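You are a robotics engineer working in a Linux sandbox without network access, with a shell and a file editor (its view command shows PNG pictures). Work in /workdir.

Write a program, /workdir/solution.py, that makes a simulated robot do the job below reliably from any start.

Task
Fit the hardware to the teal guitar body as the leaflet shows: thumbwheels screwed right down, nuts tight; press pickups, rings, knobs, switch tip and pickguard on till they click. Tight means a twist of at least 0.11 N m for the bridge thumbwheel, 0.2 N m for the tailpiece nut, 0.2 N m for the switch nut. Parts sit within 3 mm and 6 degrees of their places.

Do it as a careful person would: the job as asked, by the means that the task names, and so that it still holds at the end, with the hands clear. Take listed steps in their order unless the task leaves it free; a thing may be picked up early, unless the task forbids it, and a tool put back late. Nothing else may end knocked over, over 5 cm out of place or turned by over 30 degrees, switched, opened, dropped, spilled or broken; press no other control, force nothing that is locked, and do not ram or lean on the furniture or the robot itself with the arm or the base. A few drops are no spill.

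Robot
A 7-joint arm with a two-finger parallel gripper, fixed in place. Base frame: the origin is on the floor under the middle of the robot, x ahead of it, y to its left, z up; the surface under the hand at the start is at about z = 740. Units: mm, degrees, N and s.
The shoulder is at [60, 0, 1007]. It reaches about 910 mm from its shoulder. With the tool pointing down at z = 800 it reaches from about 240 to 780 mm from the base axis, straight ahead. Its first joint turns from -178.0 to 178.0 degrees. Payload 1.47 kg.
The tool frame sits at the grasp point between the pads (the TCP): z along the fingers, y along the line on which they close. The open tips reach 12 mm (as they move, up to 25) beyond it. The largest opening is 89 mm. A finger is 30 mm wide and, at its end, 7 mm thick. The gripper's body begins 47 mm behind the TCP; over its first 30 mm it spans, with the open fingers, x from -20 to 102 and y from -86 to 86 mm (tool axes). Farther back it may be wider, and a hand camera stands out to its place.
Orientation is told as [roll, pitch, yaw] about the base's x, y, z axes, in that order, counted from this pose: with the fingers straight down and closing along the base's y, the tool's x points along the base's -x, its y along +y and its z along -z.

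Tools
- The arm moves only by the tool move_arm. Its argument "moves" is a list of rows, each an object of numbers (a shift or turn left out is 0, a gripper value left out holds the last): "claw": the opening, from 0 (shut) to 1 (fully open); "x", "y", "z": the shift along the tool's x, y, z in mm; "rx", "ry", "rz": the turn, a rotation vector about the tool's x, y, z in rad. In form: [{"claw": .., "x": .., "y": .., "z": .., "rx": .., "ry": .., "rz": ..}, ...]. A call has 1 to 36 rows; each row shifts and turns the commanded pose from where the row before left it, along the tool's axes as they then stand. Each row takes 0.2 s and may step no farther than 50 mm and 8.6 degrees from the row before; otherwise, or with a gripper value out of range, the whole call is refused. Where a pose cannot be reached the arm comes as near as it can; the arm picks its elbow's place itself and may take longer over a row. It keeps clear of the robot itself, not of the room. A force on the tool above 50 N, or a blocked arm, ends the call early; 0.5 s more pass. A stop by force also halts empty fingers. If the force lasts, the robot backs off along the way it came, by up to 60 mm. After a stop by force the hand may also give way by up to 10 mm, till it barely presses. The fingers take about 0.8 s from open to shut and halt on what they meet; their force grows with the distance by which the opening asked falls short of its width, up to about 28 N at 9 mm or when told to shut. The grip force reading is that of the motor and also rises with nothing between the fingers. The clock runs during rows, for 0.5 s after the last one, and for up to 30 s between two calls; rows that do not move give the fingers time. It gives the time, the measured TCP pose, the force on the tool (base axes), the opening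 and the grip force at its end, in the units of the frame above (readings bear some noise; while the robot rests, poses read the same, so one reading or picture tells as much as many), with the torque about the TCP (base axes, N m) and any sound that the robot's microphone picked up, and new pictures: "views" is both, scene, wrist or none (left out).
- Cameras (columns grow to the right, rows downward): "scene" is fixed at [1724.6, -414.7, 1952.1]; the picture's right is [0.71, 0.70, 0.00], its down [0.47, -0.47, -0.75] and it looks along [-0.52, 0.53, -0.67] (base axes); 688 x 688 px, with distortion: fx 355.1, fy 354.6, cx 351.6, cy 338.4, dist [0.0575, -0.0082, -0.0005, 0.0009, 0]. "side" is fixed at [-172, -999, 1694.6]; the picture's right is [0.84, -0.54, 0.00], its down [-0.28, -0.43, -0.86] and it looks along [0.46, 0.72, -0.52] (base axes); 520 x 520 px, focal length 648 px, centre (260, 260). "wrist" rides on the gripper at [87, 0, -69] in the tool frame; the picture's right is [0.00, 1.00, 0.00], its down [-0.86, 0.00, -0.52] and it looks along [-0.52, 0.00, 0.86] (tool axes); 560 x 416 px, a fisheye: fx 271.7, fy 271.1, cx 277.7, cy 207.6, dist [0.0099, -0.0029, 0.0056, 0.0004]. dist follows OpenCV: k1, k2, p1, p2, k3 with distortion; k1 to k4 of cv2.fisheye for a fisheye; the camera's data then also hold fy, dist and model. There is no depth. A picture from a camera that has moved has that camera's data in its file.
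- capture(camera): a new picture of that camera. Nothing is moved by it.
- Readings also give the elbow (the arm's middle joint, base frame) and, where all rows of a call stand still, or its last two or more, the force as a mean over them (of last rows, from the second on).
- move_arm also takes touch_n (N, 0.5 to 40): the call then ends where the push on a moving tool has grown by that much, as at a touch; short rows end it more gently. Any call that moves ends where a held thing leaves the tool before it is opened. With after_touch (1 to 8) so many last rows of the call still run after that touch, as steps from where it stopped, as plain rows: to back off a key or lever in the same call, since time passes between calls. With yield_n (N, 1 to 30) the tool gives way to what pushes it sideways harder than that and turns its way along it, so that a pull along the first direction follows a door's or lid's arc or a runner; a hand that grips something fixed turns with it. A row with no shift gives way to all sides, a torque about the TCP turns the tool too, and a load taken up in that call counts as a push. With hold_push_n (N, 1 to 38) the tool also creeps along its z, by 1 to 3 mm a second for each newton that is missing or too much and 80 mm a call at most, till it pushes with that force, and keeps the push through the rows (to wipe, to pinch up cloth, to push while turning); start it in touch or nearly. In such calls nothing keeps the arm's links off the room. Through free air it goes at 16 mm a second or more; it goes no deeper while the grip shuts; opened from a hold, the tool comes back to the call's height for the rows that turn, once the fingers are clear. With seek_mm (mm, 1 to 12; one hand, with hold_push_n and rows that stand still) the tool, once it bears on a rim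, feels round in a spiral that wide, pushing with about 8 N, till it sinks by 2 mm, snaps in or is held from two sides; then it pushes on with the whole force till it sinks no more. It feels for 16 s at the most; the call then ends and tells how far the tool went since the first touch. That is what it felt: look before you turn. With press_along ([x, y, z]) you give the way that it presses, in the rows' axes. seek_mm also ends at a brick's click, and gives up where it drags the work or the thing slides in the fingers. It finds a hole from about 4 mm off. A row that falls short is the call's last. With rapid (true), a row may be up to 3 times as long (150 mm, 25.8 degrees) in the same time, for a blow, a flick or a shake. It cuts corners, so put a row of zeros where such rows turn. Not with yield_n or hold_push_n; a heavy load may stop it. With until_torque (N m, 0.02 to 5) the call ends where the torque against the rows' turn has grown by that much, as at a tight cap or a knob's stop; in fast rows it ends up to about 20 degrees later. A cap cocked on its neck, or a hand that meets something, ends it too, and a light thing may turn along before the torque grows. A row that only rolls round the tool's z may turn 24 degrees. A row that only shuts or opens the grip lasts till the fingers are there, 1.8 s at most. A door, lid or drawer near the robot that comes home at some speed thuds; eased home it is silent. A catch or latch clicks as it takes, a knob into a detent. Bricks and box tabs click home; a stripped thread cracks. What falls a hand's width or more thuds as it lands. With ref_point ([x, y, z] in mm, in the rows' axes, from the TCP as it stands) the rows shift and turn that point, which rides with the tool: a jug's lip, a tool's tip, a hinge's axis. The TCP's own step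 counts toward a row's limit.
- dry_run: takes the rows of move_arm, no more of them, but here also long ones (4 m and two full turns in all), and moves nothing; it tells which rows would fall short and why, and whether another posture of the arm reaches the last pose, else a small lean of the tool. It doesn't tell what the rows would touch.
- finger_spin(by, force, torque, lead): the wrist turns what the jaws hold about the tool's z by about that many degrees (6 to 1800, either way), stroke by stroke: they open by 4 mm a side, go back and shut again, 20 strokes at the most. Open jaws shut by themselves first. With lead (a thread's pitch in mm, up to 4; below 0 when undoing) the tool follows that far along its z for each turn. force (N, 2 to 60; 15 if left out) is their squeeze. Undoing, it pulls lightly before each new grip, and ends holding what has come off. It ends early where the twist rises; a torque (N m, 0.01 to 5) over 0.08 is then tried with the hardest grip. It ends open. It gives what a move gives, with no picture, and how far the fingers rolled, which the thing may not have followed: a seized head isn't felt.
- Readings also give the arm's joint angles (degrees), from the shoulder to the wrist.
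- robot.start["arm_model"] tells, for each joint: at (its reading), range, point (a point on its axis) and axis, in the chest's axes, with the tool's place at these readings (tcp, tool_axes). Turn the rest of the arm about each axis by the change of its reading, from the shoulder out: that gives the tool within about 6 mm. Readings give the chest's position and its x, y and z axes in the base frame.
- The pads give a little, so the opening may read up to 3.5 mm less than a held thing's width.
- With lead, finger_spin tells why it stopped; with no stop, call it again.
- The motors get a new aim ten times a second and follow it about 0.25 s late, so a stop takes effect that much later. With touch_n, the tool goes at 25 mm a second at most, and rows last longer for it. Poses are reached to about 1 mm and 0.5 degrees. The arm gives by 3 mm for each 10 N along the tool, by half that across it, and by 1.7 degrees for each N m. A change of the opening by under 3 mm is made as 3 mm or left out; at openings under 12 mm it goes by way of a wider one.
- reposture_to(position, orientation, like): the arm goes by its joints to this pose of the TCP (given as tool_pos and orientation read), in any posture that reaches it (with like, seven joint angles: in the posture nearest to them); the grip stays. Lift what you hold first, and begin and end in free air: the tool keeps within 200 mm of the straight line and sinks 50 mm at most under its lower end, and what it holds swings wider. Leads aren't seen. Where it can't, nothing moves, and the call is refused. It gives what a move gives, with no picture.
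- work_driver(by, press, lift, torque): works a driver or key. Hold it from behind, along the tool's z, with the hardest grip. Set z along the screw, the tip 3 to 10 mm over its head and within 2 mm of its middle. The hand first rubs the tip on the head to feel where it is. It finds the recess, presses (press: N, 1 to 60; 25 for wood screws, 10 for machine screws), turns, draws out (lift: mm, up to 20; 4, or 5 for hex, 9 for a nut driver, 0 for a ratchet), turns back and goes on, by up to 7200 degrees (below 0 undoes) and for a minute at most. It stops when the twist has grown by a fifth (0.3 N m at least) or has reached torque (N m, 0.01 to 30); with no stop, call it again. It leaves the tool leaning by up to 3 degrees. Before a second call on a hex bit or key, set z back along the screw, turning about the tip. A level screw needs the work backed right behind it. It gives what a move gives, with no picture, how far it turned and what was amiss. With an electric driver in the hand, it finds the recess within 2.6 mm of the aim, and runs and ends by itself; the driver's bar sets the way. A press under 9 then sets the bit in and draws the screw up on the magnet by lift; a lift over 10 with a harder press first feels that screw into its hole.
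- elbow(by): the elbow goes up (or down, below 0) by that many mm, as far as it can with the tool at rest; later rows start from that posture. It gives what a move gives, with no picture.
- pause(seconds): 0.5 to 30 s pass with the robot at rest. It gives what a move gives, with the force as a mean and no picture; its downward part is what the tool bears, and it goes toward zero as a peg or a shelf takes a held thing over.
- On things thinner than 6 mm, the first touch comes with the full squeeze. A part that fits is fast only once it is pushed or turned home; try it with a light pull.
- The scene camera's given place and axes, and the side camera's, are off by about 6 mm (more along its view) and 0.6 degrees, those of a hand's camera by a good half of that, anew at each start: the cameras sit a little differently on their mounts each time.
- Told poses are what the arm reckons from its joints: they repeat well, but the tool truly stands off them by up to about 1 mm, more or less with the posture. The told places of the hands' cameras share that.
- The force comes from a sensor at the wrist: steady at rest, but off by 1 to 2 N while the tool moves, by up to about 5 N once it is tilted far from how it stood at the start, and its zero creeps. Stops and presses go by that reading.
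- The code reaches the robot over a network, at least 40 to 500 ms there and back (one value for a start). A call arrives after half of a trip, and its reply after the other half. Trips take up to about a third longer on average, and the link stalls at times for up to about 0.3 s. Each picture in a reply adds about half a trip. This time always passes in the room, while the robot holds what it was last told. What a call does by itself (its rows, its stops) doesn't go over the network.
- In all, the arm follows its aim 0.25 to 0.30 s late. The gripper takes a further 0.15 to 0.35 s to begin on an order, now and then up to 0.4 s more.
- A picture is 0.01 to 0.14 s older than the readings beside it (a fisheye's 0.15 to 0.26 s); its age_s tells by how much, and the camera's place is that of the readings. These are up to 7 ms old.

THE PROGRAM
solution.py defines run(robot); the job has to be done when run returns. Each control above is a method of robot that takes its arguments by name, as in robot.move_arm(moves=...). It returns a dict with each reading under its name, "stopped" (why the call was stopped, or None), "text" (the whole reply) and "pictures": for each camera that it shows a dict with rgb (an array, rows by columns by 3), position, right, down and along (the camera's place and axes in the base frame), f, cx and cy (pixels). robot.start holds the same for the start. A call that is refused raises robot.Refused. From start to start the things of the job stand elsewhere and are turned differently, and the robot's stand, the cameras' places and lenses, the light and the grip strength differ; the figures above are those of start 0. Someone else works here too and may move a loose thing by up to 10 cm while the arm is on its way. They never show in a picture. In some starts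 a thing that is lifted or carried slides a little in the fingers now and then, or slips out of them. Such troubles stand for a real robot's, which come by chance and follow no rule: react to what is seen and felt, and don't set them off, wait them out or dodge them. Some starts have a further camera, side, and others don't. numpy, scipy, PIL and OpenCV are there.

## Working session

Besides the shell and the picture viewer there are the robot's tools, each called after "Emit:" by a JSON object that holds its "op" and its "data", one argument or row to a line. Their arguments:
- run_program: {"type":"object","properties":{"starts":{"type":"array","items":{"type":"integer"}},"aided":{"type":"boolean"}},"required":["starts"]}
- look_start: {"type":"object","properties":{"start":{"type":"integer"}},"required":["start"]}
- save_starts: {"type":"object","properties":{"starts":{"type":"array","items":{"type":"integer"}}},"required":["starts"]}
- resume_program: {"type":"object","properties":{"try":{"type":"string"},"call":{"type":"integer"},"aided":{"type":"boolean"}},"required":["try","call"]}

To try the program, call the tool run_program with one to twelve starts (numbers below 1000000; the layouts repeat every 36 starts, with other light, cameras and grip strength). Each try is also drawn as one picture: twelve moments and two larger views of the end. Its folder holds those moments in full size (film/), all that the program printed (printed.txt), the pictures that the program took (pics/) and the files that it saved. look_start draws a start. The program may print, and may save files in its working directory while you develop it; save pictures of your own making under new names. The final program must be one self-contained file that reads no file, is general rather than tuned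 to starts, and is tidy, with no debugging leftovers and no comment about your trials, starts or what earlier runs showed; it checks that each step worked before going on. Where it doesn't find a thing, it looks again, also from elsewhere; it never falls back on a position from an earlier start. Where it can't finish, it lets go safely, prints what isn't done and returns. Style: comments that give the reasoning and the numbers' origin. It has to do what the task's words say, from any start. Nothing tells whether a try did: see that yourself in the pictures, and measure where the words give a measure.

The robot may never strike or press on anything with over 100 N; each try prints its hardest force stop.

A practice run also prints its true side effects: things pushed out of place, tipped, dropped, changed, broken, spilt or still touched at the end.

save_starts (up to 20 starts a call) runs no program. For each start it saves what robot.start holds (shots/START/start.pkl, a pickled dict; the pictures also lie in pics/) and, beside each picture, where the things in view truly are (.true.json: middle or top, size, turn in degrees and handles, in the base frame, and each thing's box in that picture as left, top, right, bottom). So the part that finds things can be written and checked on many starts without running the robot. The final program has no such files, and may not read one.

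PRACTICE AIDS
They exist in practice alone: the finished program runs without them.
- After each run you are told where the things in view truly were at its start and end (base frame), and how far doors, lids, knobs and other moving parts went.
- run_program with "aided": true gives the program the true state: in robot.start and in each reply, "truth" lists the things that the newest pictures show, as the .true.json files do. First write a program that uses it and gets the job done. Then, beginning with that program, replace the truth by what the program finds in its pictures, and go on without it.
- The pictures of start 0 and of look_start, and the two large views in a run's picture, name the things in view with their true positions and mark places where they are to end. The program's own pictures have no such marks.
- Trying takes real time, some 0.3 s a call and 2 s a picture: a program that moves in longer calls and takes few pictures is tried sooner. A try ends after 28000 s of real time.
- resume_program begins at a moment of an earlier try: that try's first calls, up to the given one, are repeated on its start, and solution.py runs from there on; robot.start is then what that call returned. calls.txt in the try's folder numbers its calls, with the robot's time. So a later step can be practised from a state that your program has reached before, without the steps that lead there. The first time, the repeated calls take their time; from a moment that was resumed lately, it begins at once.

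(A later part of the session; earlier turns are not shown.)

```bash
cd /workdir; sed -n '/^class Job/,$p' solution.py
```

```text
class Job:
    """Brings each part to its seat, fastens it, and checks it."""

    attempts = 15   # for each part

    def __init__(self, robot):
        self.arm = Arm(robot)
        self.scene = Scene(self.arm)
        self.hand = Hand(self.arm, self.scene)
        self.brought = False   # whether the part that is being worked on may be on its seat by now

    def height(self):
        """Height of the held part's underside over the body."""
        return (inv(self.scene.B) @ self.arm.T @ self.hand.H)[2, 3]

    def put_on(self, seat, D):
        """Lowers the held part onto its post or into its cavity, to the pose D on the body."""
        arm, scene, hand = self.arm, self.scene, self.hand
        goal = max(D[2, 3], seat.on)
        caught = goal + min(2.5, (seat.entry - goal) / 2)   # a part that stops above this has caught on something

        def tool_at(z):
            return scene.B @ shifted(D, (z - D[2, 3]) * Z) @ inv(hand.H)

        planned = tool_at(seat.entry + 10)
        arm.travel(planned)
        for _ in range(3):
            # The part and the body are measured in one picture, so the errors of camera and arm cancel.
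            pic = arm.look()
            hand.measure(pic)
            if not scene.follow_body([pic], [(SHAPES[seat.kind], pic.tool @ hand.H)]):
                scene.find_body()
                arm.travel(tool_at(seat.entry + 10))
                continue
            if not arm.reaches(tool_at(goal), roll=171) or angle(tool_at(goal)[:3, 2], planned[:3, 2]) > 25:
                break   # it has turned too far in the fingers
            arm.move(tool_at(seat.entry + 10), tool_at(seat.entry + 4), step=5)
            arm.settle(tool_at(seat.entry + 4))
            arm.feel(tool_at(goal - (2 if D[2, 3] <= seat.on else 0)), step=2)
            if self.height() > caught and not arm.clicked:
                down = arm.T[:3, :3].T @ -Z
                arm.call("move_arm", moves=[{}] * 3, hold_push_n=6, seek_mm=3, press_along=down.tolist())
            if self.height() < caught or arm.clicked:
                return
            arm.shift((seat.entry + 10 - self.height()) * Z, step=5)
        raise Trouble(f"the {seat.kind} doesn't go on")

    def straddle(self, seat, width):
        """Lowers the open fingers round a part on its thread, in line with the tailpiece so that one can feel its hump."""
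        arm, tips = self.arm, SCREWS[seat.kind][1]
        T = self.scene.B @ pose((*seat.at, tips + finger_reach(width)), tool_axes(90 if arm.q[6] > 0 else -90))
        if gap(T, arm.T)[0] > 20:
            arm.grip(width + 8)
            arm.travel(shifted(T, 25 * Z))
        else:
            arm.move(pose(T[:3, 3] + 6 * Z, arm.T[:3, :3]), shifted(T, 6 * Z))
        if arm.feel(shifted(T, 6 * Z), step=2) < 2:
            arm.settle(shifted(T, 6 * Z))
        if arm.feel(T, step=1, force=2) > 4:
            raise Trouble(f"the fingers don't get round the {seat.kind}")

    def screw(self, seat):
        """Spins the part down its thread and on to a twist well over the one asked for.

        Returns whether it took the whole thread's turns, at 270 degrees a millimetre or more, to get there.
        """
        arm, needed, width = self.arm, SCREWS[seat.kind][0], HOLDS[seat.kind][0][1]
        if arm.held:
            self.hand.release(8)
        # The longest thread takes some 2300 degrees and the pads slip at about 0.27 N m, so fingers that have rolled
        # far more are slipping, and the margin of twist is then made smaller.
        rolled = 0.0
        while rolled < 5000:
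            self.straddle(seat, width)
            margin = float(np.interp(rolled, (2800, 4200), (0.07, 0.01)))
            # The part travels down between the pads; a token lead has the robot tell why it stopped.
            reply = arm.call("finger_spin", by=1800, force=15, torque=needed + margin, lead=0.1)
            rolled += max(abs(reply["fingers rolled"]), 100)
            # The fingers end some 10 mm wider than what they held; a bare post would resist, too.
            if arm.width < width + 4:
                arm.grip(width + 8)
                raise Trouble(f"the {seat.kind} isn't between the fingers")
            if "torque asked for" in str(reply["stopped"]):
                arm.withdraw()
                return rolled > 270 * (seat.on - seat.z)
        raise self.turn_down(seat, "doesn't get tight")

    def turn_down(self, seat, why):
        """Gives up a part on its seat, so that it is taken off again; a two-faced one is then tried the other way up."""
        T = self.scene.B @ seat_pose(seat, seat.z)
        self.scene.loose.insert(0, Part(seat.kind, turned_over(seat.kind, T) if seat.kind in TWO_FACED else T))
        self.brought = False
        return Trouble(f"the {seat.kind} {why}")

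    def push(self, most):
        """Presses straight down, harder step by step, till a click or till the force is `most`; then unloads.

        The arm gives by about 0.5 mm a newton and bends outward as it does, so each step also takes back the side force.
        """
        arm, start, rest, given = self.arm, self.arm.T, self.arm.force, np.zeros(3)
        for _ in range(40):
            load = arm.force - rest
            if arm.clicked or load[2] > most or given[2] < -35:
                break
            step = np.r_[np.clip(0.15 * load[:2], -0.6, 0.6), -np.clip((most + 0.7 - load[2]) / 2.2, 0.4, 2)]
            given += step
            if arm.call("move_arm", moves=[row(step @ arm.T[:3, :3]), {}, {}])["stopped"]:
                given[:] = 0   # after a stop the robot has unloaded by itself
                break
        back = (arm.T[2, 3] - start[2, 3]) * Z - given
        arm.call("move_arm", moves=[row(back @ arm.T[:3, :3] / 4)] * 4 + [{}] * 2)

    def push_top(self, seat, z, most):
        """Presses with the fingertips on a part whose underside is at the height z.

        A ring clicks only if it is pressed on both sides, so there the fingers straddle the pickup, 1 mm off it.
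        """
        arm, top, width = self.arm, SHAPES[seat.kind].points[:, 2].max(), 40 * (seat.kind == "ring")
        T = self.scene.B @ pose((*seat.at, z + top + finger_reach(width)), tool_axes(180))
        arm.travel(shifted(T, 15 * Z))
        arm.grip(width)
        arm.settle(shifted(T, 15 * Z))
        arm.feel(shifted(T, -4 * Z), step=2, force=2)
        self.push(most)
        if width:
            arm.grip(width + 6)   # under load they close on the pickup, and would pull it out
        arm.withdraw()

    def press(self, seat):
        """Presses the part till it clicks: the clips take up to 45 N, and the robot stops at 50.

        A small part is first pressed in the grip, which keeps it straight.
        """
        arm = self.arm
        if seat.kind in ROUND:
            self.push(44)
        self.hand.release(4)
        arm.withdraw()
        # If a ring's last sound was a pop, that may have been the pickup inside it.
        inside = [s for s in STEPS if seat.kind == "ring" and s.at == seat.at and s.kind != "ring"]
        for target in [seat, seat] + inside:
            if not arm.clicked:
                self.push_top(target, target.on, 47)
        if not arm.clicked:
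            raise self.turn_down(seat, "doesn't click")
        return True

    def lay(self, seat):
        """Lets the part down on its posts; one that has stuck on them gets a light push. Only a look can tell the result."""
        if self.arm.held:
            self.hand.release(4)
            self.arm.withdraw()
        else:
            self.push_top(seat, seat.z + 4, 8)
        return False

    def inspect(self, seat):
        """The part that is seen at a seat, or None, and how far it is above home (infinitely if it is over 3 mm askew)."""
        scene, shape = self.scene, SHAPES[seat.kind]
        centre = (*seat.at, seat.z + shape.middle[2])
        pics = self.arm.orbit(apply(scene.B, centre))
        if not scene.follow_body(pics, [(shape, scene.B @ seat_pose(seat, seat.z))]):
            scene.find_body()
            pics = self.arm.orbit(apply(scene.B, centre))
        fits = [fit(pics, shape, scene.B @ seat_pose(seat, z), (4, 3, 2, 2), (3, 3, 3, 5, 5, 5), others=scene.assembly())
                for z in np.unique(np.r_[np.arange(seat.z, seat.entry + 1, 3), seat.on, seat.entry])]
        part = max((judge(pics, seat.kind, found) for found in fits), key=lambda p: p.merit)
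        off = inv(scene.B @ seat_pose(seat, seat.z)) @ part.T
        if part.quality < 0.38 or part.hue < 0.3:   # a bare post matches to 0.3 at most
            return None, np.inf
        # A round part is too small for its tilt to be told; of a long one the worse end counts.
        length = 0 if seat.kind in ROUND else shape.points[:, 0].max()
        centred = np.hypot(*off[:2, 3]) + abs(off[1, 0]) * length < 3
        return part, off[2, 3] + abs(off[2, 0]) * length if centred else np.inf

    def fit_part(self, seat):
        """Works on a seat till its part is felt, heard or seen to be home."""
        scene, fasten = self.scene, {"screw": self.screw, "press": self.press, "lay": self.lay}[seat.how]
        self.brought = self.arm.clicked = fastened = False
        for attempt in range(self.attempts):
            try:
                if self.hand.clear():
                    self.brought = False
                part, above = self.inspect(seat) if self.brought else (None, np.inf)
                if above < 2 and (fastened or seat.how == "press" and self.arm.clicked):
                    break
                # What is on its thread is screwed on, and what has stuck on its posts is pushed, twice at the most.
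                # Anything else is taken afresh.
                highest = {"screw": seat.on + 2, "lay": seat.entry - 3 if attempt % 3 else 0, "press": -np.inf}[seat.how]
                if seat.z + above >= highest:
                    if part:
                        scene.loose.insert(0, part)
                    scene.stale |= self.brought and not part
                    self.brought = False
                    D = self.hand.fetch(seat)
                    self.brought = True
                    self.put_on(seat, D)
                if fasten(seat):
                    break
                fastened = True
            except Lost:
                raise
            except Trouble as trouble:
                print(f"{trouble}; trying again")
                # A part that has slipped onto its seat may have clicked in there: what then resists a pull is fast.
                self.brought |= isinstance(trouble, Stuck)
                fastened = isinstance(trouble, Stuck) and seat.how == "press"
                scene.stale |= isinstance(trouble, Slip) or attempt >= 2
                if attempt % 4 == 3 and not self.brought:
                    scene.distrust(seat.kind)
        else:
            raise Trouble(f"the {seat.kind} doesn't get home")
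        scene.tick_off(seat)

    def assemble(self):
        self.scene.find_body()
        for seat in STEPS:
            self.fit_part(seat)

    def park(self):
        """Leaves the hand empty, open and well away from the work."""
        self.hand.clear()
        self.arm.travel(pose((400, 0, 1000), tool_axes(180)))
        self.arm.grip(WIDEST)


def run(robot):
    job = Job(robot)
    for stage in (job.assemble, job.park):
        try:
            stage()
        except Trouble as trouble:
            print(f"Stopped: {trouble}.")
    left = [seat.kind for seat in STEPS[len(job.scene.fitted):]]
    print("Not fitted: " + ", ".join(left) + "." if left else "All the hardware is fitted.")
```

Emit:
{"op": "run_program", "data": {
  "starts": [2051,2052,2053,2054,2055,2056,2057,2058,2059,2060,2061,2062]
}}

```text
start 2051: the program ran to its end; ended at 2532 s after 1149 calls; force stops 0; side effects: none; picture: runs/034_start2051/film.png
truly, at the start (base frame, mm): guitar body middle [659.0, 23.0, 777.0], turned -90.0 degrees; guitar bridge middle [683.0, 405.0, 755.0], turned 0.0 degrees; tailpiece middle [700.0, 292.0, 756.0], turned 4.0 degrees; control plate middle [768.0, 365.0, 757.0], turned -90.0 degrees; bridge thumbwheel middle [533.0, 449.0, 752.0], turned -100.0 degrees; bridge thumbwheel middle [535.0, 365.0, 752.0], turned -90.0 degrees; tailpiece nut middle [635.0, 478.0, 746.0], turned -177.0 degrees; tailpiece nut middle [630.0, 362.0, 754.0], turned -42.0 degrees; neck pickup middle [523.0, -399.0, 761.0], turned 91.0 degrees; middle pickup middle [549.0, -302.0, 757.0], turned -143.0 degrees; bridge pickup middle [471.0, -309.0, 753.0], turned -11.0 degrees; pickup ring middle [662.0, -280.0, 752.0], turned -90.0 degrees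; pickup ring middle [662.0, -370.0, 752.0], turned -90.0 degrees; switch nut middle [503.0, 323.0, 750.0], turned -34.0 degrees; switch tip middle [641.0, 277.0, 754.0], turned -150.0 degrees; dome knob middle [472.0, 458.0, 749.0], turned -157.0 degrees
truly, at the end (base frame, mm): guitar body middle [659.0, 22.0, 777.0], turned -90.0 degrees; guitar bridge middle [664.0, 98.0, 802.0], turned 90.0 degrees; tailpiece middle [663.0, 147.0, 795.0], turned -90.0 degrees; control plate middle [570.0, 73.0, 785.0], turned -91.0 degrees; bridge thumbwheel middle [701.0, 98.0, 791.0], turned 7.0 degrees; bridge thumbwheel middle [627.0, 98.0, 791.0], turned -138.0 degrees; tailpiece nut middle [705.0, 148.0, 800.0], turned 84.0 degrees; tailpiece nut middle [623.0, 148.0, 800.0], turned -49.0 degrees; neck pickup middle [664.0, -64.0, 786.0], turned -90.0 degrees; middle pickup middle [664.0, -7.0, 786.0], turned 90.0 degrees; bridge pickup middle [664.0, 50.0, 786.0], turned -90.0 degrees; pickup ring middle [664.0, 50.0, 789.0], turned -91.0 degrees; pickup ring middle [664.0, -64.0, 789.0], turned -90.0 degrees; switch nut middle [570.0, 10.0, 791.0], turned 25.0 degrees; switch tip middle [570.0, 10.0, 811.0], turned 78.0 degrees; dome knob middle [570.0, 62.0, 800.0], turned -107.0 degrees
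the switch tip is no longer where it was; trying again
All the hardware is fitted.

start 2052: the program ran to its end; ended at 2468 s after 1033 calls; force stops 0; side effects: none; picture: runs/034_start2052/film.png
truly, at the start (base frame, mm): guitar body middle [608.0, 37.0, 777.0], turned -90.0 degrees; guitar bridge middle [633.0, 405.0, 755.0], turned 0.0 degrees; tailpiece middle [670.0, 330.0, 756.0], turned 0.0 degrees; control plate middle [718.0, 365.0, 757.0], turned -90.0 degrees; bridge thumbwheel middle [485.0, 427.0, 752.0], turned -90.0 degrees; bridge thumbwheel middle [485.0, 365.0, 752.0], turned -90.0 degrees; tailpiece nut middle [635.0, 478.0, 746.0], turned 2.0 degrees; tailpiece nut middle [599.0, 350.0, 754.0], turned -89.0 degrees; neck pickup middle [339.0, -305.0, 753.0], turned 146.0 degrees; middle pickup middle [497.0, -235.0, 757.0], turned 82.0 degrees; bridge pickup middle [512.0, -315.0, 761.0], turned -90.0 degrees; pickup ring middle [612.0, -280.0, 752.0], turned -90.0 degrees; pickup ring middle [612.0, -370.0, 752.0], turned -90.0 degrees; switch nut middle [485.0, 303.0, 752.0], turned -90.0 degrees; switch tip middle [625.0, 308.0, 754.0], turned -104.0 degrees; dome knob middle [324.0, 440.0, 749.0], turned -4.0 degrees
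truly, at the end (base frame, mm): guitar body middle [606.0, 36.0, 777.0], turned -89.0 degrees; guitar bridge middle [610.0, 112.0, 802.0], turned -89.0 degrees; tailpiece middle [608.0, 162.0, 795.0], turned 92.0 degrees; control plate middle [516.0, 86.0, 785.0], turned -90.0 degrees; bridge thumbwheel middle [647.0, 112.0, 791.0], turned 65.0 degrees; bridge thumbwheel middle [573.0, 112.0, 791.0], turned -139.0 degrees; tailpiece nut middle [650.0, 162.0, 800.0], turned -122.0 degrees; tailpiece nut middle [568.0, 162.0, 800.0], turned 10.0 degrees; neck pickup middle [612.0, -50.0, 786.0], turned -89.0 degrees; middle pickup middle [611.0, 7.0, 786.0], turned 91.0 degrees; bridge pickup middle [610.0, 64.0, 786.0], turned -89.0 degrees; pickup ring middle [610.0, 64.0, 789.0], turned -89.0 degrees; pickup ring middle [612.0, -50.0, 789.0], turned 91.0 degrees; switch nut middle [517.0, 23.0, 791.0], turned 67.0 degrees; switch tip middle [517.0, 23.0, 811.0], turned 65.0 degrees; dome knob middle [516.0, 75.0, 800.0], turned -155.0 degrees
the bridge pickup is no longer where it was; trying again
All the hardware is fitted.

start 2053: the program ran to its end; ended at 2474 s after 1117 calls; force stops 0; side effects: none; picture: runs/034_start2053/film.png
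truly, at the start (base frame, mm): guitar body middle [609.0, -77.0, 777.0], turned -90.0 degrees; guitar bridge middle [648.0, 257.0, 755.0], turned -171.0 degrees; tailpiece middle [617.0, 156.0, 754.0], turned 79.0 degrees; control plate middle [718.0, 265.0, 757.0], turned -90.0 degrees; bridge thumbwheel middle [524.0, 372.0, 749.0], turned 9.0 degrees; bridge thumbwheel middle [485.0, 265.0, 752.0], turned -90.0 degrees; tailpiece nut middle [611.0, 353.0, 754.0], turned 158.0 degrees; tailpiece nut middle [591.0, 265.0, 754.0], turned -90.0 degrees; neck pickup middle [443.0, -521.0, 758.0], turned -5.0 degrees; middle pickup middle [516.0, -309.0, 756.0], turned 90.0 degrees; bridge pickup middle [431.0, -340.0, 757.0], turned 22.0 degrees; pickup ring middle [612.0, -380.0, 752.0], turned -90.0 degrees; pickup ring middle [598.0, -467.0, 752.0], turned 8.0 degrees; switch nut middle [441.0, 141.0, 744.0], turned 155.0 degrees; switch tip middle [674.0, 326.0, 754.0], turned 58.0 degrees; dome knob middle [427.0, 367.0, 749.0], turned -60.0 degrees
truly, at the end (base frame, mm): guitar body middle [608.0, -78.0, 777.0], turned -90.0 degrees; guitar bridge middle [614.0, -2.0, 802.0], turned -90.0 degrees; tailpiece middle [612.0, 47.0, 795.0], turned 90.0 degrees; control plate middle [519.0, -27.0, 785.0], turned -91.0 degrees; bridge thumbwheel middle [650.0, -2.0, 791.0], turned 160.0 degrees; bridge thumbwheel middle [576.0, -2.0, 791.0], turned -84.0 degrees; tailpiece nut middle [654.0, 48.0, 800.0], turned 63.0 degrees; tailpiece nut middle [572.0, 48.0, 800.0], turned 58.0 degrees; neck pickup middle [613.0, -164.0, 785.0], turned 90.0 degrees; middle pickup middle [613.0, -107.0, 786.0], turned 90.0 degrees; bridge pickup middle [613.0, -50.0, 786.0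], turned 90.0 degrees; pickup ring middle [613.0, -50.0, 789.0], turned -89.0 degrees; pickup ring middle [613.0, -164.0, 789.0], turned -90.0 degrees; switch nut middle [519.0, -90.0, 791.0], turned -156.0 degrees; switch tip middle [519.0, -90.0, 811.0], turned 71.0 degrees; dome knob middle [519.0, 42.0, 800.0], turned -117.0 degrees
All the hardware is fitted.

start 2054: the program ran to its end; ended at 2825 s after 1078 calls; force stops 0; side effects: none; picture: runs/034_start2054/film.png
truly, at the start (base frame, mm): guitar body middle [609.0, 23.0, 777.0], turned -90.0 degrees; guitar bridge middle [633.0, 405.0, 755.0], turned 0.0 degrees; tailpiece middle [672.0, 357.0, 756.0], turned 178.0 degrees; control plate middle [718.0, 365.0, 757.0], turned -90.0 degrees; bridge thumbwheel middle [490.0, 470.0, 750.0], turned -60.0 degrees; bridge thumbwheel middle [485.0, 365.0, 752.0], turned -90.0 degrees; tailpiece nut middle [590.0, 455.0, 754.0], turned 80.0 degrees; tailpiece nut middle [621.0, 292.0, 754.0], turned -177.0 degrees; neck pickup middle [512.0, -387.0, 761.0], turned -90.0 degrees; middle pickup middle [488.0, -247.0, 757.0], turned 111.0 degrees; bridge pickup middle [420.0, -281.0, 753.0], turned -160.0 degrees; pickup ring middle [612.0, -280.0, 752.0], turned -90.0 degrees; pickup ring middle [612.0, -370.0, 752.0], turned -90.0 degrees; switch nut middle [496.0, 259.0, 750.0], turned -152.0 degrees; switch tip middle [659.0, 448.0, 754.0], turned -135.0 degrees; dome knob middle [407.0, 402.0, 749.0], turned 119.0 degrees
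truly, at the end (base frame, mm): guitar body middle [608.0, 23.0, 777.0], turned -90.0 degrees; guitar bridge middle [614.0, 99.0, 802.0], turned -90.0 degrees; tailpiece middle [613.0, 148.0, 795.0], turned 90.0 degrees; control plate middle [519.0, 74.0, 785.0], turned -91.0 degrees; bridge thumbwheel middle [650.0, 99.0, 791.0], turned -4.0 degrees; bridge thumbwheel middle [576.0, 99.0, 791.0], turned 15.0 degrees; tailpiece nut middle [572.0, 149.0, 800.0], turned 77.0 degrees; tailpiece nut middle [654.0, 149.0, 800.0], turned 84.0 degrees; neck pickup middle [613.0, -63.0, 786.0], turned 90.0 degrees; middle pickup middle [613.0, -6.0, 786.0], turned 90.0 degrees; bridge pickup middle [613.0, 51.0, 786.0], turned -90.0 degrees; pickup ring middle [613.0, 51.0, 789.0], turned -91.0 degrees; pickup ring middle [613.0, -63.0, 789.0], turned 90.0 degrees; switch nut middle [519.0, 11.0, 791.0], turned -135.0 degrees; switch tip middle [519.0, 11.0, 812.0], turned -88.0 degrees; dome knob middle [519.0, 143.0, 800.0], turned 16.0 degrees
the bridge is no longer where it was; trying again
All the hardware is fitted.

start 2055: the program ran to its end; ended at 2277 s after 1053 calls; force stops 0; side effects: none; picture: runs/034_start2055/film.png
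truly, at the start (base frame, mm): guitar body middle [659.0, 23.0, 777.0], turned -90.0 degrees; guitar bridge middle [683.0, 405.0, 755.0], turned 0.0 degrees; tailpiece middle [720.0, 330.0, 756.0], turned 0.0 degrees; control plate middle [768.0, 365.0, 757.0], turned -90.0 degrees; bridge thumbwheel middle [535.0, 427.0, 752.0], turned -90.0 degrees; bridge thumbwheel middle [528.0, 342.0, 752.0], turned -122.0 degrees; tailpiece nut middle [641.0, 427.0, 754.0], turned -90.0 degrees; tailpiece nut middle [660.0, 278.0, 754.0], turned -41.0 degrees; neck pickup middle [430.0, -400.0, 753.0], turned 45.0 degrees; middle pickup middle [476.0, -294.0, 749.0], turned 33.0 degrees; bridge pickup middle [562.0, -315.0, 761.0], turned -90.0 degrees; pickup ring middle [665.0, -238.0, 752.0], turned -128.0 degrees; pickup ring middle [662.0, -370.0, 752.0], turned -90.0 degrees; switch nut middle [520.0, 247.0, 744.0], turned -151.0 degrees; switch tip middle [643.0, 322.0, 754.0], turned -90.0 degrees; dome knob middle [575.0, 450.0, 757.0], turned 56.0 degrees
truly, at the end (base frame, mm): guitar body middle [658.0, 23.0, 777.0], turned -90.0 degrees; guitar bridge middle [662.0, 98.0, 802.0], turned -90.0 degrees; tailpiece middle [662.0, 148.0, 795.0], turned -90.0 degrees; control plate middle [569.0, 74.0, 785.0], turned -89.0 degrees; bridge thumbwheel middle [626.0, 99.0, 791.0], turned 118.0 degrees; bridge thumbwheel middle [700.0, 99.0, 791.0], turned -118.0 degrees; tailpiece nut middle [622.0, 149.0, 800.0], turned 8.0 degrees; tailpiece nut middle [704.0, 149.0, 800.0], turned 168.0 degrees; neck pickup middle [663.0, -63.0, 786.0], turned 90.0 degrees; middle pickup middle [663.0, -6.0, 786.0], turned 90.0 degrees; bridge pickup middle [663.0, 51.0,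 786.0], turned 90.0 degrees; pickup ring middle [663.0, 51.0, 789.0], turned 90.0 degrees; pickup ring middle [663.0, -63.0, 789.0], turned 90.0 degrees; switch nut middle [569.0, 11.0, 791.0], turned 105.0 degrees; switch tip middle [569.0, 11.0, 812.0], turned 69.0 degrees; dome knob middle [569.0, 103.0, 800.0], turned 57.0 degrees
All the hardware is fitted.

start 2056: the program ran to its end; ended at 2393 s after 1015 calls; force stops 0; side effects: none; picture: runs/034_start2056/film.png
truly, at the start (base frame, mm): guitar body middle [609.0, -27.0, 777.0], turned -90.0 degrees; guitar bridge middle [633.0, 355.0, 755.0], turned 0.0 degrees; tailpiece middle [670.0, 280.0, 756.0], turned 0.0 degrees; control plate middle [718.0, 315.0, 757.0], turned -90.0 degrees; bridge thumbwheel middle [485.0, 377.0, 752.0], turned -90.0 degrees; bridge thumbwheel middle [485.0, 315.0, 752.0], turned -90.0 degrees; tailpiece nut middle [627.0, 429.0, 746.0], turned 156.0 degrees; tailpiece nut middle [591.0, 315.0, 754.0], turned -90.0 degrees; neck pickup middle [502.0, -466.0, 761.0], turned 86.0 degrees; middle pickup middle [448.0, -297.0, 753.0], turned 179.0 degrees; bridge pickup middle [512.0, -365.0, 761.0], turned -90.0 degrees; pickup ring middle [586.0, -284.0, 752.0], turned -148.0 degrees; pickup ring middle [612.0, -420.0, 752.0], turned -90.0 degrees; switch nut middle [493.0, 235.0, 752.0], turned -63.0 degrees; switch tip middle [639.0, 277.0, 754.0], turned 84.0 degrees; dome knob middle [545.0, 402.0, 757.0], turned -91.0 degrees
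truly, at the end (base frame, mm): guitar body middle [608.0, -28.0, 777.0], turned -89.0 degrees; guitar bridge middle [613.0, 48.0, 802.0], turned -89.0 degrees; tailpiece middle [610.0, 97.0, 795.0], turned -89.0 degrees; control plate middle [519.0, 22.0, 785.0], turned -90.0 degrees; bridge thumbwheel middle [575.0, 48.0, 791.0], turned 101.0 degrees; bridge thumbwheel middle [649.0, 48.0, 791.0], turned 104.0 degrees; tailpiece nut middle [652.0, 98.0, 800.0], turned 144.0 degrees; tailpiece nut middle [570.0, 98.0, 800.0], turned -91.0 degrees; neck pickup middle [613.0, -114.0, 785.0], turned 91.0 degrees; middle pickup middle [613.0, -57.0, 786.0], turned 90.0 degrees; bridge pickup middle [612.0, 0.0, 786.0], turned 91.0 degrees; pickup ring middle [613.0, -114.0, 789.0], turned 91.0 degrees; pickup ring middle [612.0, 0.0, 789.0], turned -89.0 degrees; switch nut middle [518.0, -41.0, 791.0], turned 89.0 degrees; switch tip middle [518.0, -41.0, 812.0], turned 72.0 degrees; dome knob middle [517.0, 91.0, 800.0], turned 63.0 degrees
All the hardware is fitted.

start 2057: the program ran to its end; ended at 2728 s after 1184 calls; force stops 0; side effects: none; picture: runs/034_start2057/film.png
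truly, at the start (base frame, mm): guitar body middle [659.0, -27.0, 777.0], turned -90.0 degrees; guitar bridge middle [652.0, 197.0, 747.0], turned 85.0 degrees; tailpiece middle [720.0, 280.0, 756.0], turned 0.0 degrees; control plate middle [768.0, 315.0, 757.0], turned -90.0 degrees; bridge thumbwheel middle [535.0, 377.0, 752.0], turned -90.0 degrees; bridge thumbwheel middle [535.0, 315.0, 752.0], turned -90.0 degrees; tailpiece nut middle [641.0, 377.0, 754.0], turned -90.0 degrees; tailpiece nut middle [671.0, 309.0, 754.0], turned -70.0 degrees; neck pickup middle [564.0, -408.0, 761.0], turned 8.0 degrees; middle pickup middle [492.0, -280.0, 754.0], turned 180.0 degrees; bridge pickup middle [472.0, -345.0, 753.0], turned -82.0 degrees; pickup ring middle [654.0, -304.0, 752.0], turned 24.0 degrees; pickup ring middle [662.0, -420.0, 752.0], turned -90.0 degrees; switch nut middle [509.0, 208.0, 749.0], turned 152.0 degrees; switch tip middle [713.0, 401.0, 754.0], turned 60.0 degrees; dome knob middle [576.0, 379.0, 757.0], turned -11.0 degrees
truly, at the end (base frame, mm): guitar body middle [659.0, -27.0, 777.0], turned -90.0 degrees; guitar bridge middle [664.0, 49.0, 802.0], turned -90.0 degrees; tailpiece middle [663.0, 98.0, 795.0], turned -90.0 degrees; control plate middle [570.0, 24.0, 785.0], turned -91.0 degrees; bridge thumbwheel middle [700.0, 49.0, 791.0], turned 114.0 degrees; bridge thumbwheel middle [626.0, 49.0, 791.0], turned -74.0 degrees; tailpiece nut middle [622.0, 99.0, 800.0], turned -93.0 degrees; tailpiece nut middle [704.0, 99.0, 800.0], turned 59.0 degrees; neck pickup middle [664.0, -113.0, 786.0], turned 90.0 degrees; middle pickup middle [663.0, -56.0, 786.0], turned 91.0 degrees; bridge pickup middle [663.0, 1.0, 785.0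], turned -90.0 degrees; pickup ring middle [663.0, 1.0, 789.0], turned -90.0 degrees; pickup ring middle [664.0, -113.0, 789.0], turned 90.0 degrees; switch nut middle [569.0, -39.0, 791.0], turned 142.0 degrees; switch tip middle [569.0, -39.0, 812.0], turned 74.0 degrees; dome knob middle [569.0, 53.0, 800.0], turned -11.0 degrees
the part slipped out of the fingers; trying again
All the hardware is fitted.

start 2058: the program ran to its end; ended at 2343 s after 1084 calls; force stops 0; side effects: none; picture: runs/034_start2058/film.png
truly, at the start (base frame, mm): guitar body middle [609.0, -27.0, 777.0], turned -90.0 degrees; guitar bridge middle [633.0, 355.0, 755.0], turned 0.0 degrees; tailpiece middle [651.0, 243.0, 756.0], turned -30.0 degrees; control plate middle [718.0, 315.0, 757.0], turned -90.0 degrees; bridge thumbwheel middle [485.0, 377.0, 752.0], turned -90.0 degrees; bridge thumbwheel middle [485.0, 315.0, 752.0], turned -90.0 degrees; tailpiece nut middle [591.0, 377.0, 754.0], turned -90.0 degrees; tailpiece nut middle [591.0, 315.0, 754.0], turned -90.0 degrees; neck pickup middle [452.0, -468.0, 760.0], turned 152.0 degrees; middle pickup middle [512.0, -305.0, 761.0], turned -90.0 degrees; bridge pickup middle [427.0, -350.0, 753.0], turned -156.0 degrees; pickup ring middle [587.0, -318.0, 752.0], turned -1.0 degrees; pickup ring middle [612.0, -420.0, 752.0], turned -90.0 degrees; switch nut middle [451.0, 263.0, 749.0], turned -11.0 degrees; switch tip middle [665.0, 403.0, 754.0], turned -31.0 degrees; dome knob middle [538.0, 377.0, 757.0], turned -90.0 degrees
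truly, at the end (base frame, mm): guitar body middle [609.0, -27.0, 777.0], turned -90.0 degrees; guitar bridge middle [614.0, 49.0, 802.0], turned 90.0 degrees; tailpiece middle [612.0, 98.0, 795.0], turned -90.0 degrees; control plate middle [520.0, 24.0, 785.0], turned -91.0 degrees; bridge thumbwheel middle [650.0, 49.0, 791.0], turned 169.0 degrees; bridge thumbwheel middle [576.0, 49.0, 791.0], turned -142.0 degrees; tailpiece nut middle [572.0, 99.0, 800.0], turned -58.0 degrees; tailpiece nut middle [654.0, 99.0, 800.0], turned 74.0 degrees; neck pickup middle [614.0, -113.0, 786.0], turned 90.0 degrees; middle pickup middle [614.0, -56.0, 786.0], turned 90.0 degrees; bridge pickup middle [614.0, 1.0, 786.0], turned -90.0 degrees; pickup ring middle [614.0, 1.0, 789.0], turned 90.0 degrees; pickup ring middle [614.0, -113.0, 789.0], turned 90.0 degrees; switch nut middle [520.0, -39.0, 791.0], turned 76.0 degrees; switch tip middle [520.0, -39.0, 811.0], turned 75.0 degrees; dome knob middle [519.0, 93.0, 800.0], turned -94.0 degrees
the ring is no longer where it was; trying again
All the hardware is fitted.

start 2059: the program ran to its end; ended at 2212 s after 707 calls; force stops 0; side effects: none; picture: runs/034_start2059/film.png
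truly, at the start (base frame, mm): guitar body middle [659.0, -77.0, 777.0], turned -90.0 degrees; guitar bridge middle [683.0, 305.0, 755.0], turned 0.0 degrees; tailpiece middle [720.0, 230.0, 756.0], turned 0.0 degrees; control plate middle [768.0, 265.0, 757.0], turned -90.0 degrees; bridge thumbwheel middle [535.0, 327.0, 752.0], turned -90.0 degrees; bridge thumbwheel middle [546.0, 247.0, 752.0], turned -43.0 degrees; tailpiece nut middle [718.0, 378.0, 752.0], turned -1.0 degrees; tailpiece nut middle [641.0, 265.0, 754.0], turned -90.0 degrees; neck pickup middle [526.0, -491.0, 761.0], turned 95.0 degrees; middle pickup middle [471.0, -408.0, 749.0], turned 80.0 degrees; bridge pickup middle [473.0, -309.0, 753.0], turned 16.0 degrees; pickup ring middle [657.0, -350.0, 752.0], turned 109.0 degrees; pickup ring middle [662.0, -470.0, 752.0], turned -90.0 degrees; switch nut middle [505.0, 203.0, 751.0], turned 105.0 degrees; switch tip middle [682.0, 224.0, 754.0], turned 179.0 degrees; dome knob middle [605.0, 379.0, 751.0], turned 1.0 degrees
truly, at the end (base frame, mm): guitar body middle [659.0, -77.0, 777.0], turned -90.0 degrees; guitar bridge middle [664.0, -1.0, 802.0], turned 90.0 degrees; tailpiece middle [664.0, 50.0, 795.0], turned 91.0 degrees; control plate middle [768.0, 265.0, 757.0], turned -90.0 degrees; bridge thumbwheel middle [700.0, -1.0, 791.0], turned -84.0 degrees; bridge thumbwheel middle [626.0, -1.0, 791.0], turned 171.0 degrees; tailpiece nut middle [622.0, 49.0, 800.0], turned -39.0 degrees; tailpiece nut middle [643.0, 269.0, 754.0], turned -89.0 degrees; neck pickup middle [526.0, -491.0, 761.0], turned 95.0 degrees; middle pickup middle [471.0, -408.0, 749.0], turned 80.0 degrees; bridge pickup middle [473.0, -309.0, 753.0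], turned 16.0 degrees; pickup ring middle [657.0, -350.0, 752.0], turned 109.0 degrees; pickup ring middle [662.0, -470.0, 752.0], turned -90.0 degrees; switch nut middle [505.0, 203.0, 750.0], turned 105.0 degrees; switch tip middle [683.0, 224.0, 754.0], turned 179.0 degrees; dome knob middle [605.0, 379.0, 751.0], turned 1.0 degrees
the thumbwheel is no longer where it was; trying again
the part slipped out of the fingers; trying again
the tailpiece nut isn't between the fingers; trying again
the tailpiece nut isn't between the fingers; trying again
the tailpiece nut isn't between the fingers; trying again
the tailpiece nut isn't between the fingers; trying again
the tailpiece nut isn't between the fingers; trying again
the tailpiece nut isn't between the fingers; trying again
the tailpiece nut isn't between the fingers; trying again
the tailpiece nut isn't between the fingers; trying again
the tailpiece nut isn't between the fingers; trying again
the tailpiece nut isn't between the fingers; trying again
the tailpiece nut isn't between the fingers; trying again
the tailpiece nut isn't between the fingers; trying again
the tailpiece nut isn't between the fingers; trying again
the tailpiece nut isn't between the fingers; trying again
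Stopped: the tailpiece nut doesn't get home.
Not fitted: tailpiece nut, tailpiece nut, bridge pickup, middle pickup, neck pickup, ring, ring, control plate, switch nut, knob, knob, knob, switch tip, pickguard.

start 2060: the program ran to its end; ended at 2925 s after 1437 calls; force stops 0; side effects: none; picture: runs/034_start2060/film.png
truly, at the start (base frame, mm): guitar body middle [609.0, 23.0, 777.0], turned -90.0 degrees; guitar bridge middle [633.0, 405.0, 755.0], turned 0.0 degrees; tailpiece middle [625.0, 282.0, 756.0], turned 128.0 degrees; control plate middle [718.0, 365.0, 757.0], turned -90.0 degrees; bridge thumbwheel middle [485.0, 427.0, 752.0], turned -90.0 degrees; bridge thumbwheel middle [485.0, 365.0, 752.0], turned -90.0 degrees; tailpiece nut middle [646.0, 479.0, 746.0], turned 171.0 degrees; tailpiece nut middle [591.0, 365.0, 754.0], turned -90.0 degrees; neck pickup middle [478.0, -403.0, 761.0], turned 104.0 degrees; middle pickup middle [499.0, -301.0, 757.0], turned -164.0 degrees; bridge pickup middle [428.0, -213.0, 757.0], turned 102.0 degrees; pickup ring middle [612.0, -280.0, 752.0], turned -90.0 degrees; pickup ring middle [612.0, -370.0, 752.0], turned -90.0 degrees; switch nut middle [470.0, 321.0, 752.0], turned 43.0 degrees; switch tip middle [498.0, 483.0, 746.0], turned 137.0 degrees; dome knob middle [365.0, 404.0, 749.0], turned -153.0 degrees
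truly, at the end (base frame, mm): guitar body middle [609.0, 22.0, 777.0], turned -90.0 degrees; guitar bridge middle [615.0, 99.0, 802.0], turned -90.0 degrees; tailpiece middle [613.0, 147.0, 795.0], turned -90.0 degrees; control plate middle [521.0, 74.0, 785.0], turned -90.0 degrees; bridge thumbwheel middle [651.0, 98.0, 791.0], turned -27.0 degrees; bridge thumbwheel middle [577.0, 98.0, 791.0], turned 149.0 degrees; tailpiece nut middle [573.0, 148.0, 800.0], turned 5.0 degrees; tailpiece nut middle [655.0, 148.0, 800.0], turned -149.0 degrees; neck pickup middle [614.0, -64.0, 786.0], turned -90.0 degrees; middle pickup middle [614.0, -7.0, 786.0], turned -90.0 degrees; bridge pickup middle [614.0, 50.0, 786.0], turned 90.0 degrees; pickup ring middle [614.0, 50.0, 789.0], turned -90.0 degrees; pickup ring middle [614.0, -64.0, 789.0], turned 90.0 degrees; switch nut middle [520.0, 10.0, 791.0], turned 77.0 degrees; switch tip middle [520.0, 10.0, 811.0], turned -87.0 degrees; dome knob middle [520.0, 102.0, 800.0], turned 102.0 degrees
the part slipped out of the fingers; trying again
the part slipped out of the fingers; trying again
the part slipped out of the fingers; trying again
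the part slipped out of the fingers; trying again
the fingers don't get round the tailpiece nut; trying again
the part slipped out of the fingers; trying again
All the hardware is fitted.

start 2061: the program ran to its end; ended at 2722 s after 1160 calls; force stops 0; side effects: none; picture: runs/034_start2061/film.png
truly, at the start (base frame, mm): guitar body middle [609.0, -77.0, 777.0], turned -90.0 degrees; guitar bridge middle [691.0, 377.0, 747.0], turned -92.0 degrees; tailpiece middle [670.0, 230.0, 756.0], turned 0.0 degrees; control plate middle [718.0, 265.0, 757.0], turned -90.0 degrees; bridge thumbwheel middle [499.0, 363.0, 752.0], turned 36.0 degrees; bridge thumbwheel middle [485.0, 265.0, 752.0], turned -90.0 degrees; tailpiece nut middle [582.0, 348.0, 754.0], turned 81.0 degrees; tailpiece nut middle [606.0, 221.0, 754.0], turned 121.0 degrees; neck pickup middle [394.0, -400.0, 753.0], turned 88.0 degrees; middle pickup middle [422.0, -326.0, 749.0], turned -157.0 degrees; bridge pickup middle [507.0, -340.0, 761.0], turned -92.0 degrees; pickup ring middle [612.0, -380.0, 752.0], turned -90.0 degrees; pickup ring middle [612.0, -470.0, 752.0], turned -90.0 degrees; switch nut middle [501.0, 184.0, 752.0], turned 84.0 degrees; switch tip middle [637.0, 180.0, 754.0], turned 75.0 degrees; dome knob middle [350.0, 309.0, 749.0], turned 84.0 degrees
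truly, at the end (base frame, mm): guitar body middle [606.0, -77.0, 777.0], turned -89.0 degrees; guitar bridge middle [611.0, -1.0, 802.0], turned 91.0 degrees; tailpiece middle [608.0, 48.0, 795.0], turned 92.0 degrees; control plate middle [516.0, -27.0, 785.0], turned -90.0 degrees; bridge thumbwheel middle [573.0, -2.0, 791.0], turned 34.0 degrees; bridge thumbwheel middle [647.0, -1.0, 791.0], turned 141.0 degrees; tailpiece nut middle [568.0, 48.0, 800.0], turned 73.0 degrees; tailpiece nut middle [650.0, 49.0, 800.0], turned -104.0 degrees; neck pickup middle [612.0, -163.0, 785.0], turned 91.0 degrees; middle pickup middle [611.0, -106.0, 786.0], turned -89.0 degrees; bridge pickup middle [611.0, -49.0, 786.0], turned -89.0 degrees; pickup ring middle [611.0, -49.0, 789.0], turned -90.0 degrees; pickup ring middle [612.0, -163.0, 789.0], turned -90.0 degrees; switch nut middle [517.0, -90.0, 791.0], turned -124.0 degrees; switch tip middle [517.0, -90.0, 811.0], turned -117.0 degrees; dome knob middle [516.0, 2.0, 800.0], turned -18.0 degrees
the thumbwheel is no longer where it was; trying again
the part slipped out of the fingers; trying again
the tailpiece nut isn't between the fingers; trying again
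All the hardware is fitted.

start 2062: the program ran to its end; ended at 2379 s after 1080 calls; force stops 0; side effects: none; picture: runs/034_start2062/film.png
truly, at the start (base frame, mm): guitar body middle [610.0, -22.0, 777.0], turned -89.0 degrees; guitar bridge middle [633.0, 355.0, 755.0], turned 0.0 degrees; tailpiece middle [670.0, 280.0, 756.0], turned 0.0 degrees; control plate middle [718.0, 315.0, 757.0], turned -90.0 degrees; bridge thumbwheel middle [485.0, 377.0, 752.0], turned -90.0 degrees; bridge thumbwheel middle [485.0, 315.0, 752.0], turned -90.0 degrees; tailpiece nut middle [591.0, 377.0, 754.0], turned -90.0 degrees; tailpiece nut middle [591.0, 315.0, 754.0], turned -90.0 degrees; neck pickup middle [319.0, -319.0, 753.0], turned 150.0 degrees; middle pickup middle [452.0, -270.0, 755.0], turned 180.0 degrees; bridge pickup middle [512.0, -365.0, 761.0], turned -90.0 degrees; pickup ring middle [612.0, -330.0, 752.0], turned -90.0 degrees; pickup ring middle [612.0, -420.0, 752.0], turned -90.0 degrees; switch nut middle [474.0, 238.0, 752.0], turned -6.0 degrees; switch tip middle [610.0, 225.0, 754.0], turned 106.0 degrees; dome knob middle [494.0, 432.0, 751.0], turned -1.0 degrees
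truly, at the end (base frame, mm): guitar body middle [610.0, -22.0, 777.0], turned -89.0 degrees; guitar bridge middle [614.0, 54.0, 802.0], turned 92.0 degrees; tailpiece middle [611.0, 103.0, 795.0], turned -89.0 degrees; control plate middle [520.0, 27.0, 785.0], turned -90.0 degrees; bridge thumbwheel middle [650.0, 55.0, 791.0], turned 13.0 degrees; bridge thumbwheel middle [576.0, 53.0, 791.0], turned -141.0 degrees; tailpiece nut middle [653.0, 105.0, 800.0], turned 61.0 degrees; tailpiece nut middle [571.0, 103.0, 800.0], turned 176.0 degrees; neck pickup middle [617.0, -108.0, 786.0], turned -89.0 degrees; middle pickup middle [616.0, -51.0, 786.0], turned 92.0 degrees; bridge pickup middle [614.0, 6.0, 786.0], turned -89.0 degrees; pickup ring middle [614.0, 6.0, 789.0], turned -89.0 degrees; pickup ring middle [617.0, -108.0, 789.0], turned 91.0 degrees; switch nut middle [521.0, -36.0, 791.0], turned -12.0 degrees; switch tip middle [521.0, -36.0, 812.0], turned 71.0 degrees; dome knob middle [520.0, 16.0, 800.0], turned 98.0 degrees
All the hardware is fitted.
```

```bash
cd /workdir; awk '{print}' runs/034_start2059/calls.txt | sed -n '215,420p' | awk '{printf "%s:%s:%s  ", $1,$2,substr($4,1,6)} END{print ""}' | fold -w 220; ls runs/034_start2059/pics | grep png | tr '\n' ' '; grep -n "SCREWS\|^HOLDS" -A3 solution.py | head -60
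```

```text
215:518.4:finger  216:522.2:move_a  217:523.5:move_a  218:524.8:move_a  219:526.1:move_a  220:527.5:move_a  221:529.8:move_a  222:564.5:finger  223:566.2:move_a  224:568.0:move_a  225:570.7:repost  226:574.3:repost  227:
576.4:move_a  228:577.7:move_a  229:577.9:captur  230:580.4:move_a  231:580.7:captur  232:583.1:move_a  233:583.3:captur  234:587.2:move_a  235:588.1:move_a  236:593.3:repost  237:594.5:move_a  238:598.0:move_a  239:598.
1:captur  240:599.6:move_a  241:600.9:move_a  242:602.2:move_a  243:604.6:move_a  244:606.5:move_a  245:608.6:move_a  246:609.9:move_a  247:612.9:repost  248:614.1:move_a  249:615.8:move_a  250:616.0:captur  251:618.3:mo
ve_a  252:619.6:move_a  253:621.0:move_a  254:622.3:move_a  255:625.9:move_a  256:627.2:move_a  257:629.1:move_a  258:630.9:move_a  259:632.6:move_a  260:635.9:repost  261:637.2:move_a  262:637.4:captur  263:639.8:move_a
  264:640.0:captur  265:642.4:move_a  266:642.6:captur  267:645.5:repost  268:646.9:move_a  269:648.2:move_a  270:648.5:captur  271:650.9:move_a  272:651.0:captur  273:653.5:move_a  274:653.7:captur  275:656.8:move_a  27
6:657.8:move_a  277:659.4:repost  278:660.6:move_a  279:664.2:move_a  280:664.4:captur  281:665.8:move_a  282:667.1:move_a  283:668.5:move_a  284:670.9:move_a  285:672.8:move_a  286:674.9:move_a  287:676.1:move_a  288:67
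9.4:repost  289:680.5:move_a  290:682.2:move_a  291:682.4:captur  292:684.7:move_a  293:686.0:move_a  294:687.4:move_a  295:688.7:move_a  296:691.4:move_a  297:692.7:move_a  298:694.7:move_a  299:696.4:move_a  300:697.3:
move_a  301:700.6:repost  302:702.0:move_a  303:702.1:captur  304:704.6:move_a  305:704.8:captur  306:707.2:move_a  307:707.4:captur  308:710.5:repost  309:711.8:move_a  310:713.1:move_a  311:713.3:captur  312:715.8:move
_a  313:716.0:captur  314:718.4:move_a  315:718.6:captur  316:721.6:move_a  317:722.5:move_a  318:724.5:repost  319:725.6:move_a  320:729.0:move_a  321:729.2:captur  322:730.6:move_a  323:732.0:move_a  324:733.3:move_a  
325:735.5:move_a  326:737.6:move_a  327:739.3:move_a  328:741.1:move_a  329:742.8:move_a  330:746.0:repost  331:748.1:move_a  332:748.3:captur  333:750.8:move_a  334:750.9:captur  335:753.4:move_a  336:753.5:captur  337:
755.3:repost  338:756.6:move_a  339:756.9:captur  340:759.3:move_a  341:759.5:captur  342:761.9:move_a  343:762.1:captur  344:764.7:repost  345:766.0:move_a  346:766.2:captur  347:768.6:move_a  348:768.8:captur  349:771.
2:move_a  350:771.4:captur  351:773.4:repost  352:774.8:move_a  353:774.9:captur  354:777.4:move_a  355:777.6:captur  356:780.0:move_a  357:780.2:captur  358:782.0:repost  359:783.4:move_a  360:783.6:captur  361:786.1:mo
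ve_a  362:786.3:captur  363:788.7:move_a  364:788.9:captur  365:791.0:repost  366:792.3:move_a  367:792.5:captur  368:795.0:move_a  369:795.2:captur  370:797.6:move_a  371:797.8:captur  372:803.6:repost  373:805.0:move_a
  374:806.3:move_a  375:806.5:captur  376:808.9:move_a  377:809.1:captur  378:811.5:move_a  379:811.7:captur  380:815.5:move_a  381:816.5:move_a  382:819.1:repost  383:820.2:move_a  384:824.1:move_a  385:824.3:captur  38
6:825.7:move_a  387:827.1:move_a  388:828.4:move_a  389:830.8:move_a  390:832.9:move_a  391:834.4:move_a  392:835.7:move_a  393:837.6:move_a  394:839.7:move_a  395:841.9:move_a  396:844.7:repost  397:846.7:move_a  398:85
1.0:move_a  399:853.8:move_a  400:855.0:move_a  401:856.9:move_a  402:858.6:move_a  403:860.0:move_a  404:862.3:repost  405:863.6:move_a  406:864.9:move_a  407:865.1:captur  408:867.5:move_a  409:867.7:captur  410:870.2:
move_a  411:870.4:captur  412:873.0:move_a  413:874.7:move_a  414:879.5:repost  415:880.6:move_a  416:884.4:move_a  417:884.5:captur  418:885.9:move_a  419:887.3:move_a  420:888.6:move_a  
000_scene.png 000_side.png 000_wrist.png 001_wrist.png 005_wrist.png 007_wrist.png 010_wrist.png 013_wrist.png 016_wrist.png 018_wrist.png 020_wrist.png 024_wrist.png 026_wrist.png 029_wrist.png 032_wrist.png 035_wrist.png 037_wrist.png 041_wrist.png 043_wrist.png 046_wrist.png 049_wrist.png 052_wrist.png 054_wrist.png 058_wrist.png 060_wrist.png 063_wrist.png 066_wrist.png 069_wrist.png 071_wrist.png 075_wrist.png 077_wrist.png 080_wrist.png 087_wrist.png 101_wrist.png 134_wrist.png 136_wrist.png 138_wrist.png 145_wrist.png 152_wrist.png 154_wrist.png 156_wrist.png 161_wrist.png 163_wrist.png 166_wrist.png 169_wrist.png 171_wrist.png 173_wrist.png 176_wrist.png 179_wrist.png 181_wrist.png 184_wrist.png 186_wrist.png 188_wrist.png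 191_wrist.png 194_wrist.png 196_wrist.png 199_wrist.png 201_wrist.png 203_wrist.png 208_wrist.png 210_wrist.png 212_wrist.png 218_wrist.png 230_wrist.png 261_wrist.png 263_wrist.png 265_wrist.png 272_wrist.png 283_wrist.png 296_wrist.png 298_wrist.png 300_wrist.png 304_wrist.png 306_wrist.png 308_wrist.png 315_wrist.png 326_wrist.png 339_wrist.png 341_wrist.png 343_wrist.png 347_wrist.png 349_wrist.png 351_wrist.png 357_wrist.png 369_wrist.png 371_wrist.png 373_wrist.png 376_wrist.png 378_wrist.png 380_wrist.png 383_wrist.png 385_wrist.png 388_wrist.png 391_wrist.png 393_wrist.png 395_wrist.png 398_wrist.png 400_wrist.png 402_wrist.png 405_wrist.png 407_wrist.png 409_wrist.png 413_wrist.png 415_wrist.png 417_wrist.png 424_wrist.png 447_wrist.png 449_wrist.png 451_wrist.png 457_wrist.png 468_wrist.png 490_wrist.png 492_wrist.png 494_wrist.png 511_wrist.png 513_wrist.png 515_wrist.png 532_wrist.png 534_wrist.png 536_wrist.png 553_wrist.png 555_wrist.png 557_wrist.png 574_wrist.png 576_wrist.png 578_wrist.png 595_wrist.png 597_wrist.png 599_wrist.png 616_wrist.png 618_wrist.png 620_wrist.png 637_wrist.png 639_wrist.png 641_wrist.png 658_wrist.png 660_wrist.png 662_wrist.png 679_wrist.png 681_wrist.png 683_wrist.png 700_wrist.png 702_wrist.png 704_wrist.png 720_wrist.png 722_wrist.png 725_wrist.png 741_wrist.png 743_wrist.png 745_wrist.png 515:HOLDS = {
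516-    "thumbwheel": [(None, 22, (0, 0, 0), (0, 0, 8)), (Z, 8, (-7, -7, 4), (7, 7, 4))],
517-    "tailpiece nut": [(None, 25, (0, 0, 4.5), (0, 0, 13)), (Z, 13, (-5, -5, 6.5), (5, 5, 6.5))],
518-    "switch nut": [(None, 26, (0, 0, 0), (0, 0, 8.8)), (Z, 8.8, (-9, -9, 4.4), (9, 9, 4.4))],
--
549:SCREWS = {"thumbwheel": (0.11, 3.0), "tailpiece nut": (0.2, 17.0), "switch nut": (0.2, 4.8)}
550-
551-# A part as it is seen: quality is that of its fit, hue the share of it that has its colour, merit ranks rival poses.
552-Part = collections.namedtuple("Part", "kind T quality hue merit", defaults=(1, 1, 1))
--
1854:        arm, tips = self.arm, SCREWS[seat.kind][1]
1855-        T = self.scene.B @ pose((*seat.at, tips + finger_reach(width)), tool_axes(90 if arm.q[6] > 0 else -90))
1856-        if gap(T, arm.T)[0] > 20:
1857-            arm.grip(width + 8)
--
1871:        arm, needed, width = self.arm, SCREWS[seat.kind][0], HOLDS[seat.kind][0][1]
1872-        if arm.held:
1873-            self.hand.release(8)
1874-        # The longest thread takes some 2300 degrees and the pads slip at about 0.27 N m, so fingers that have rolled
```

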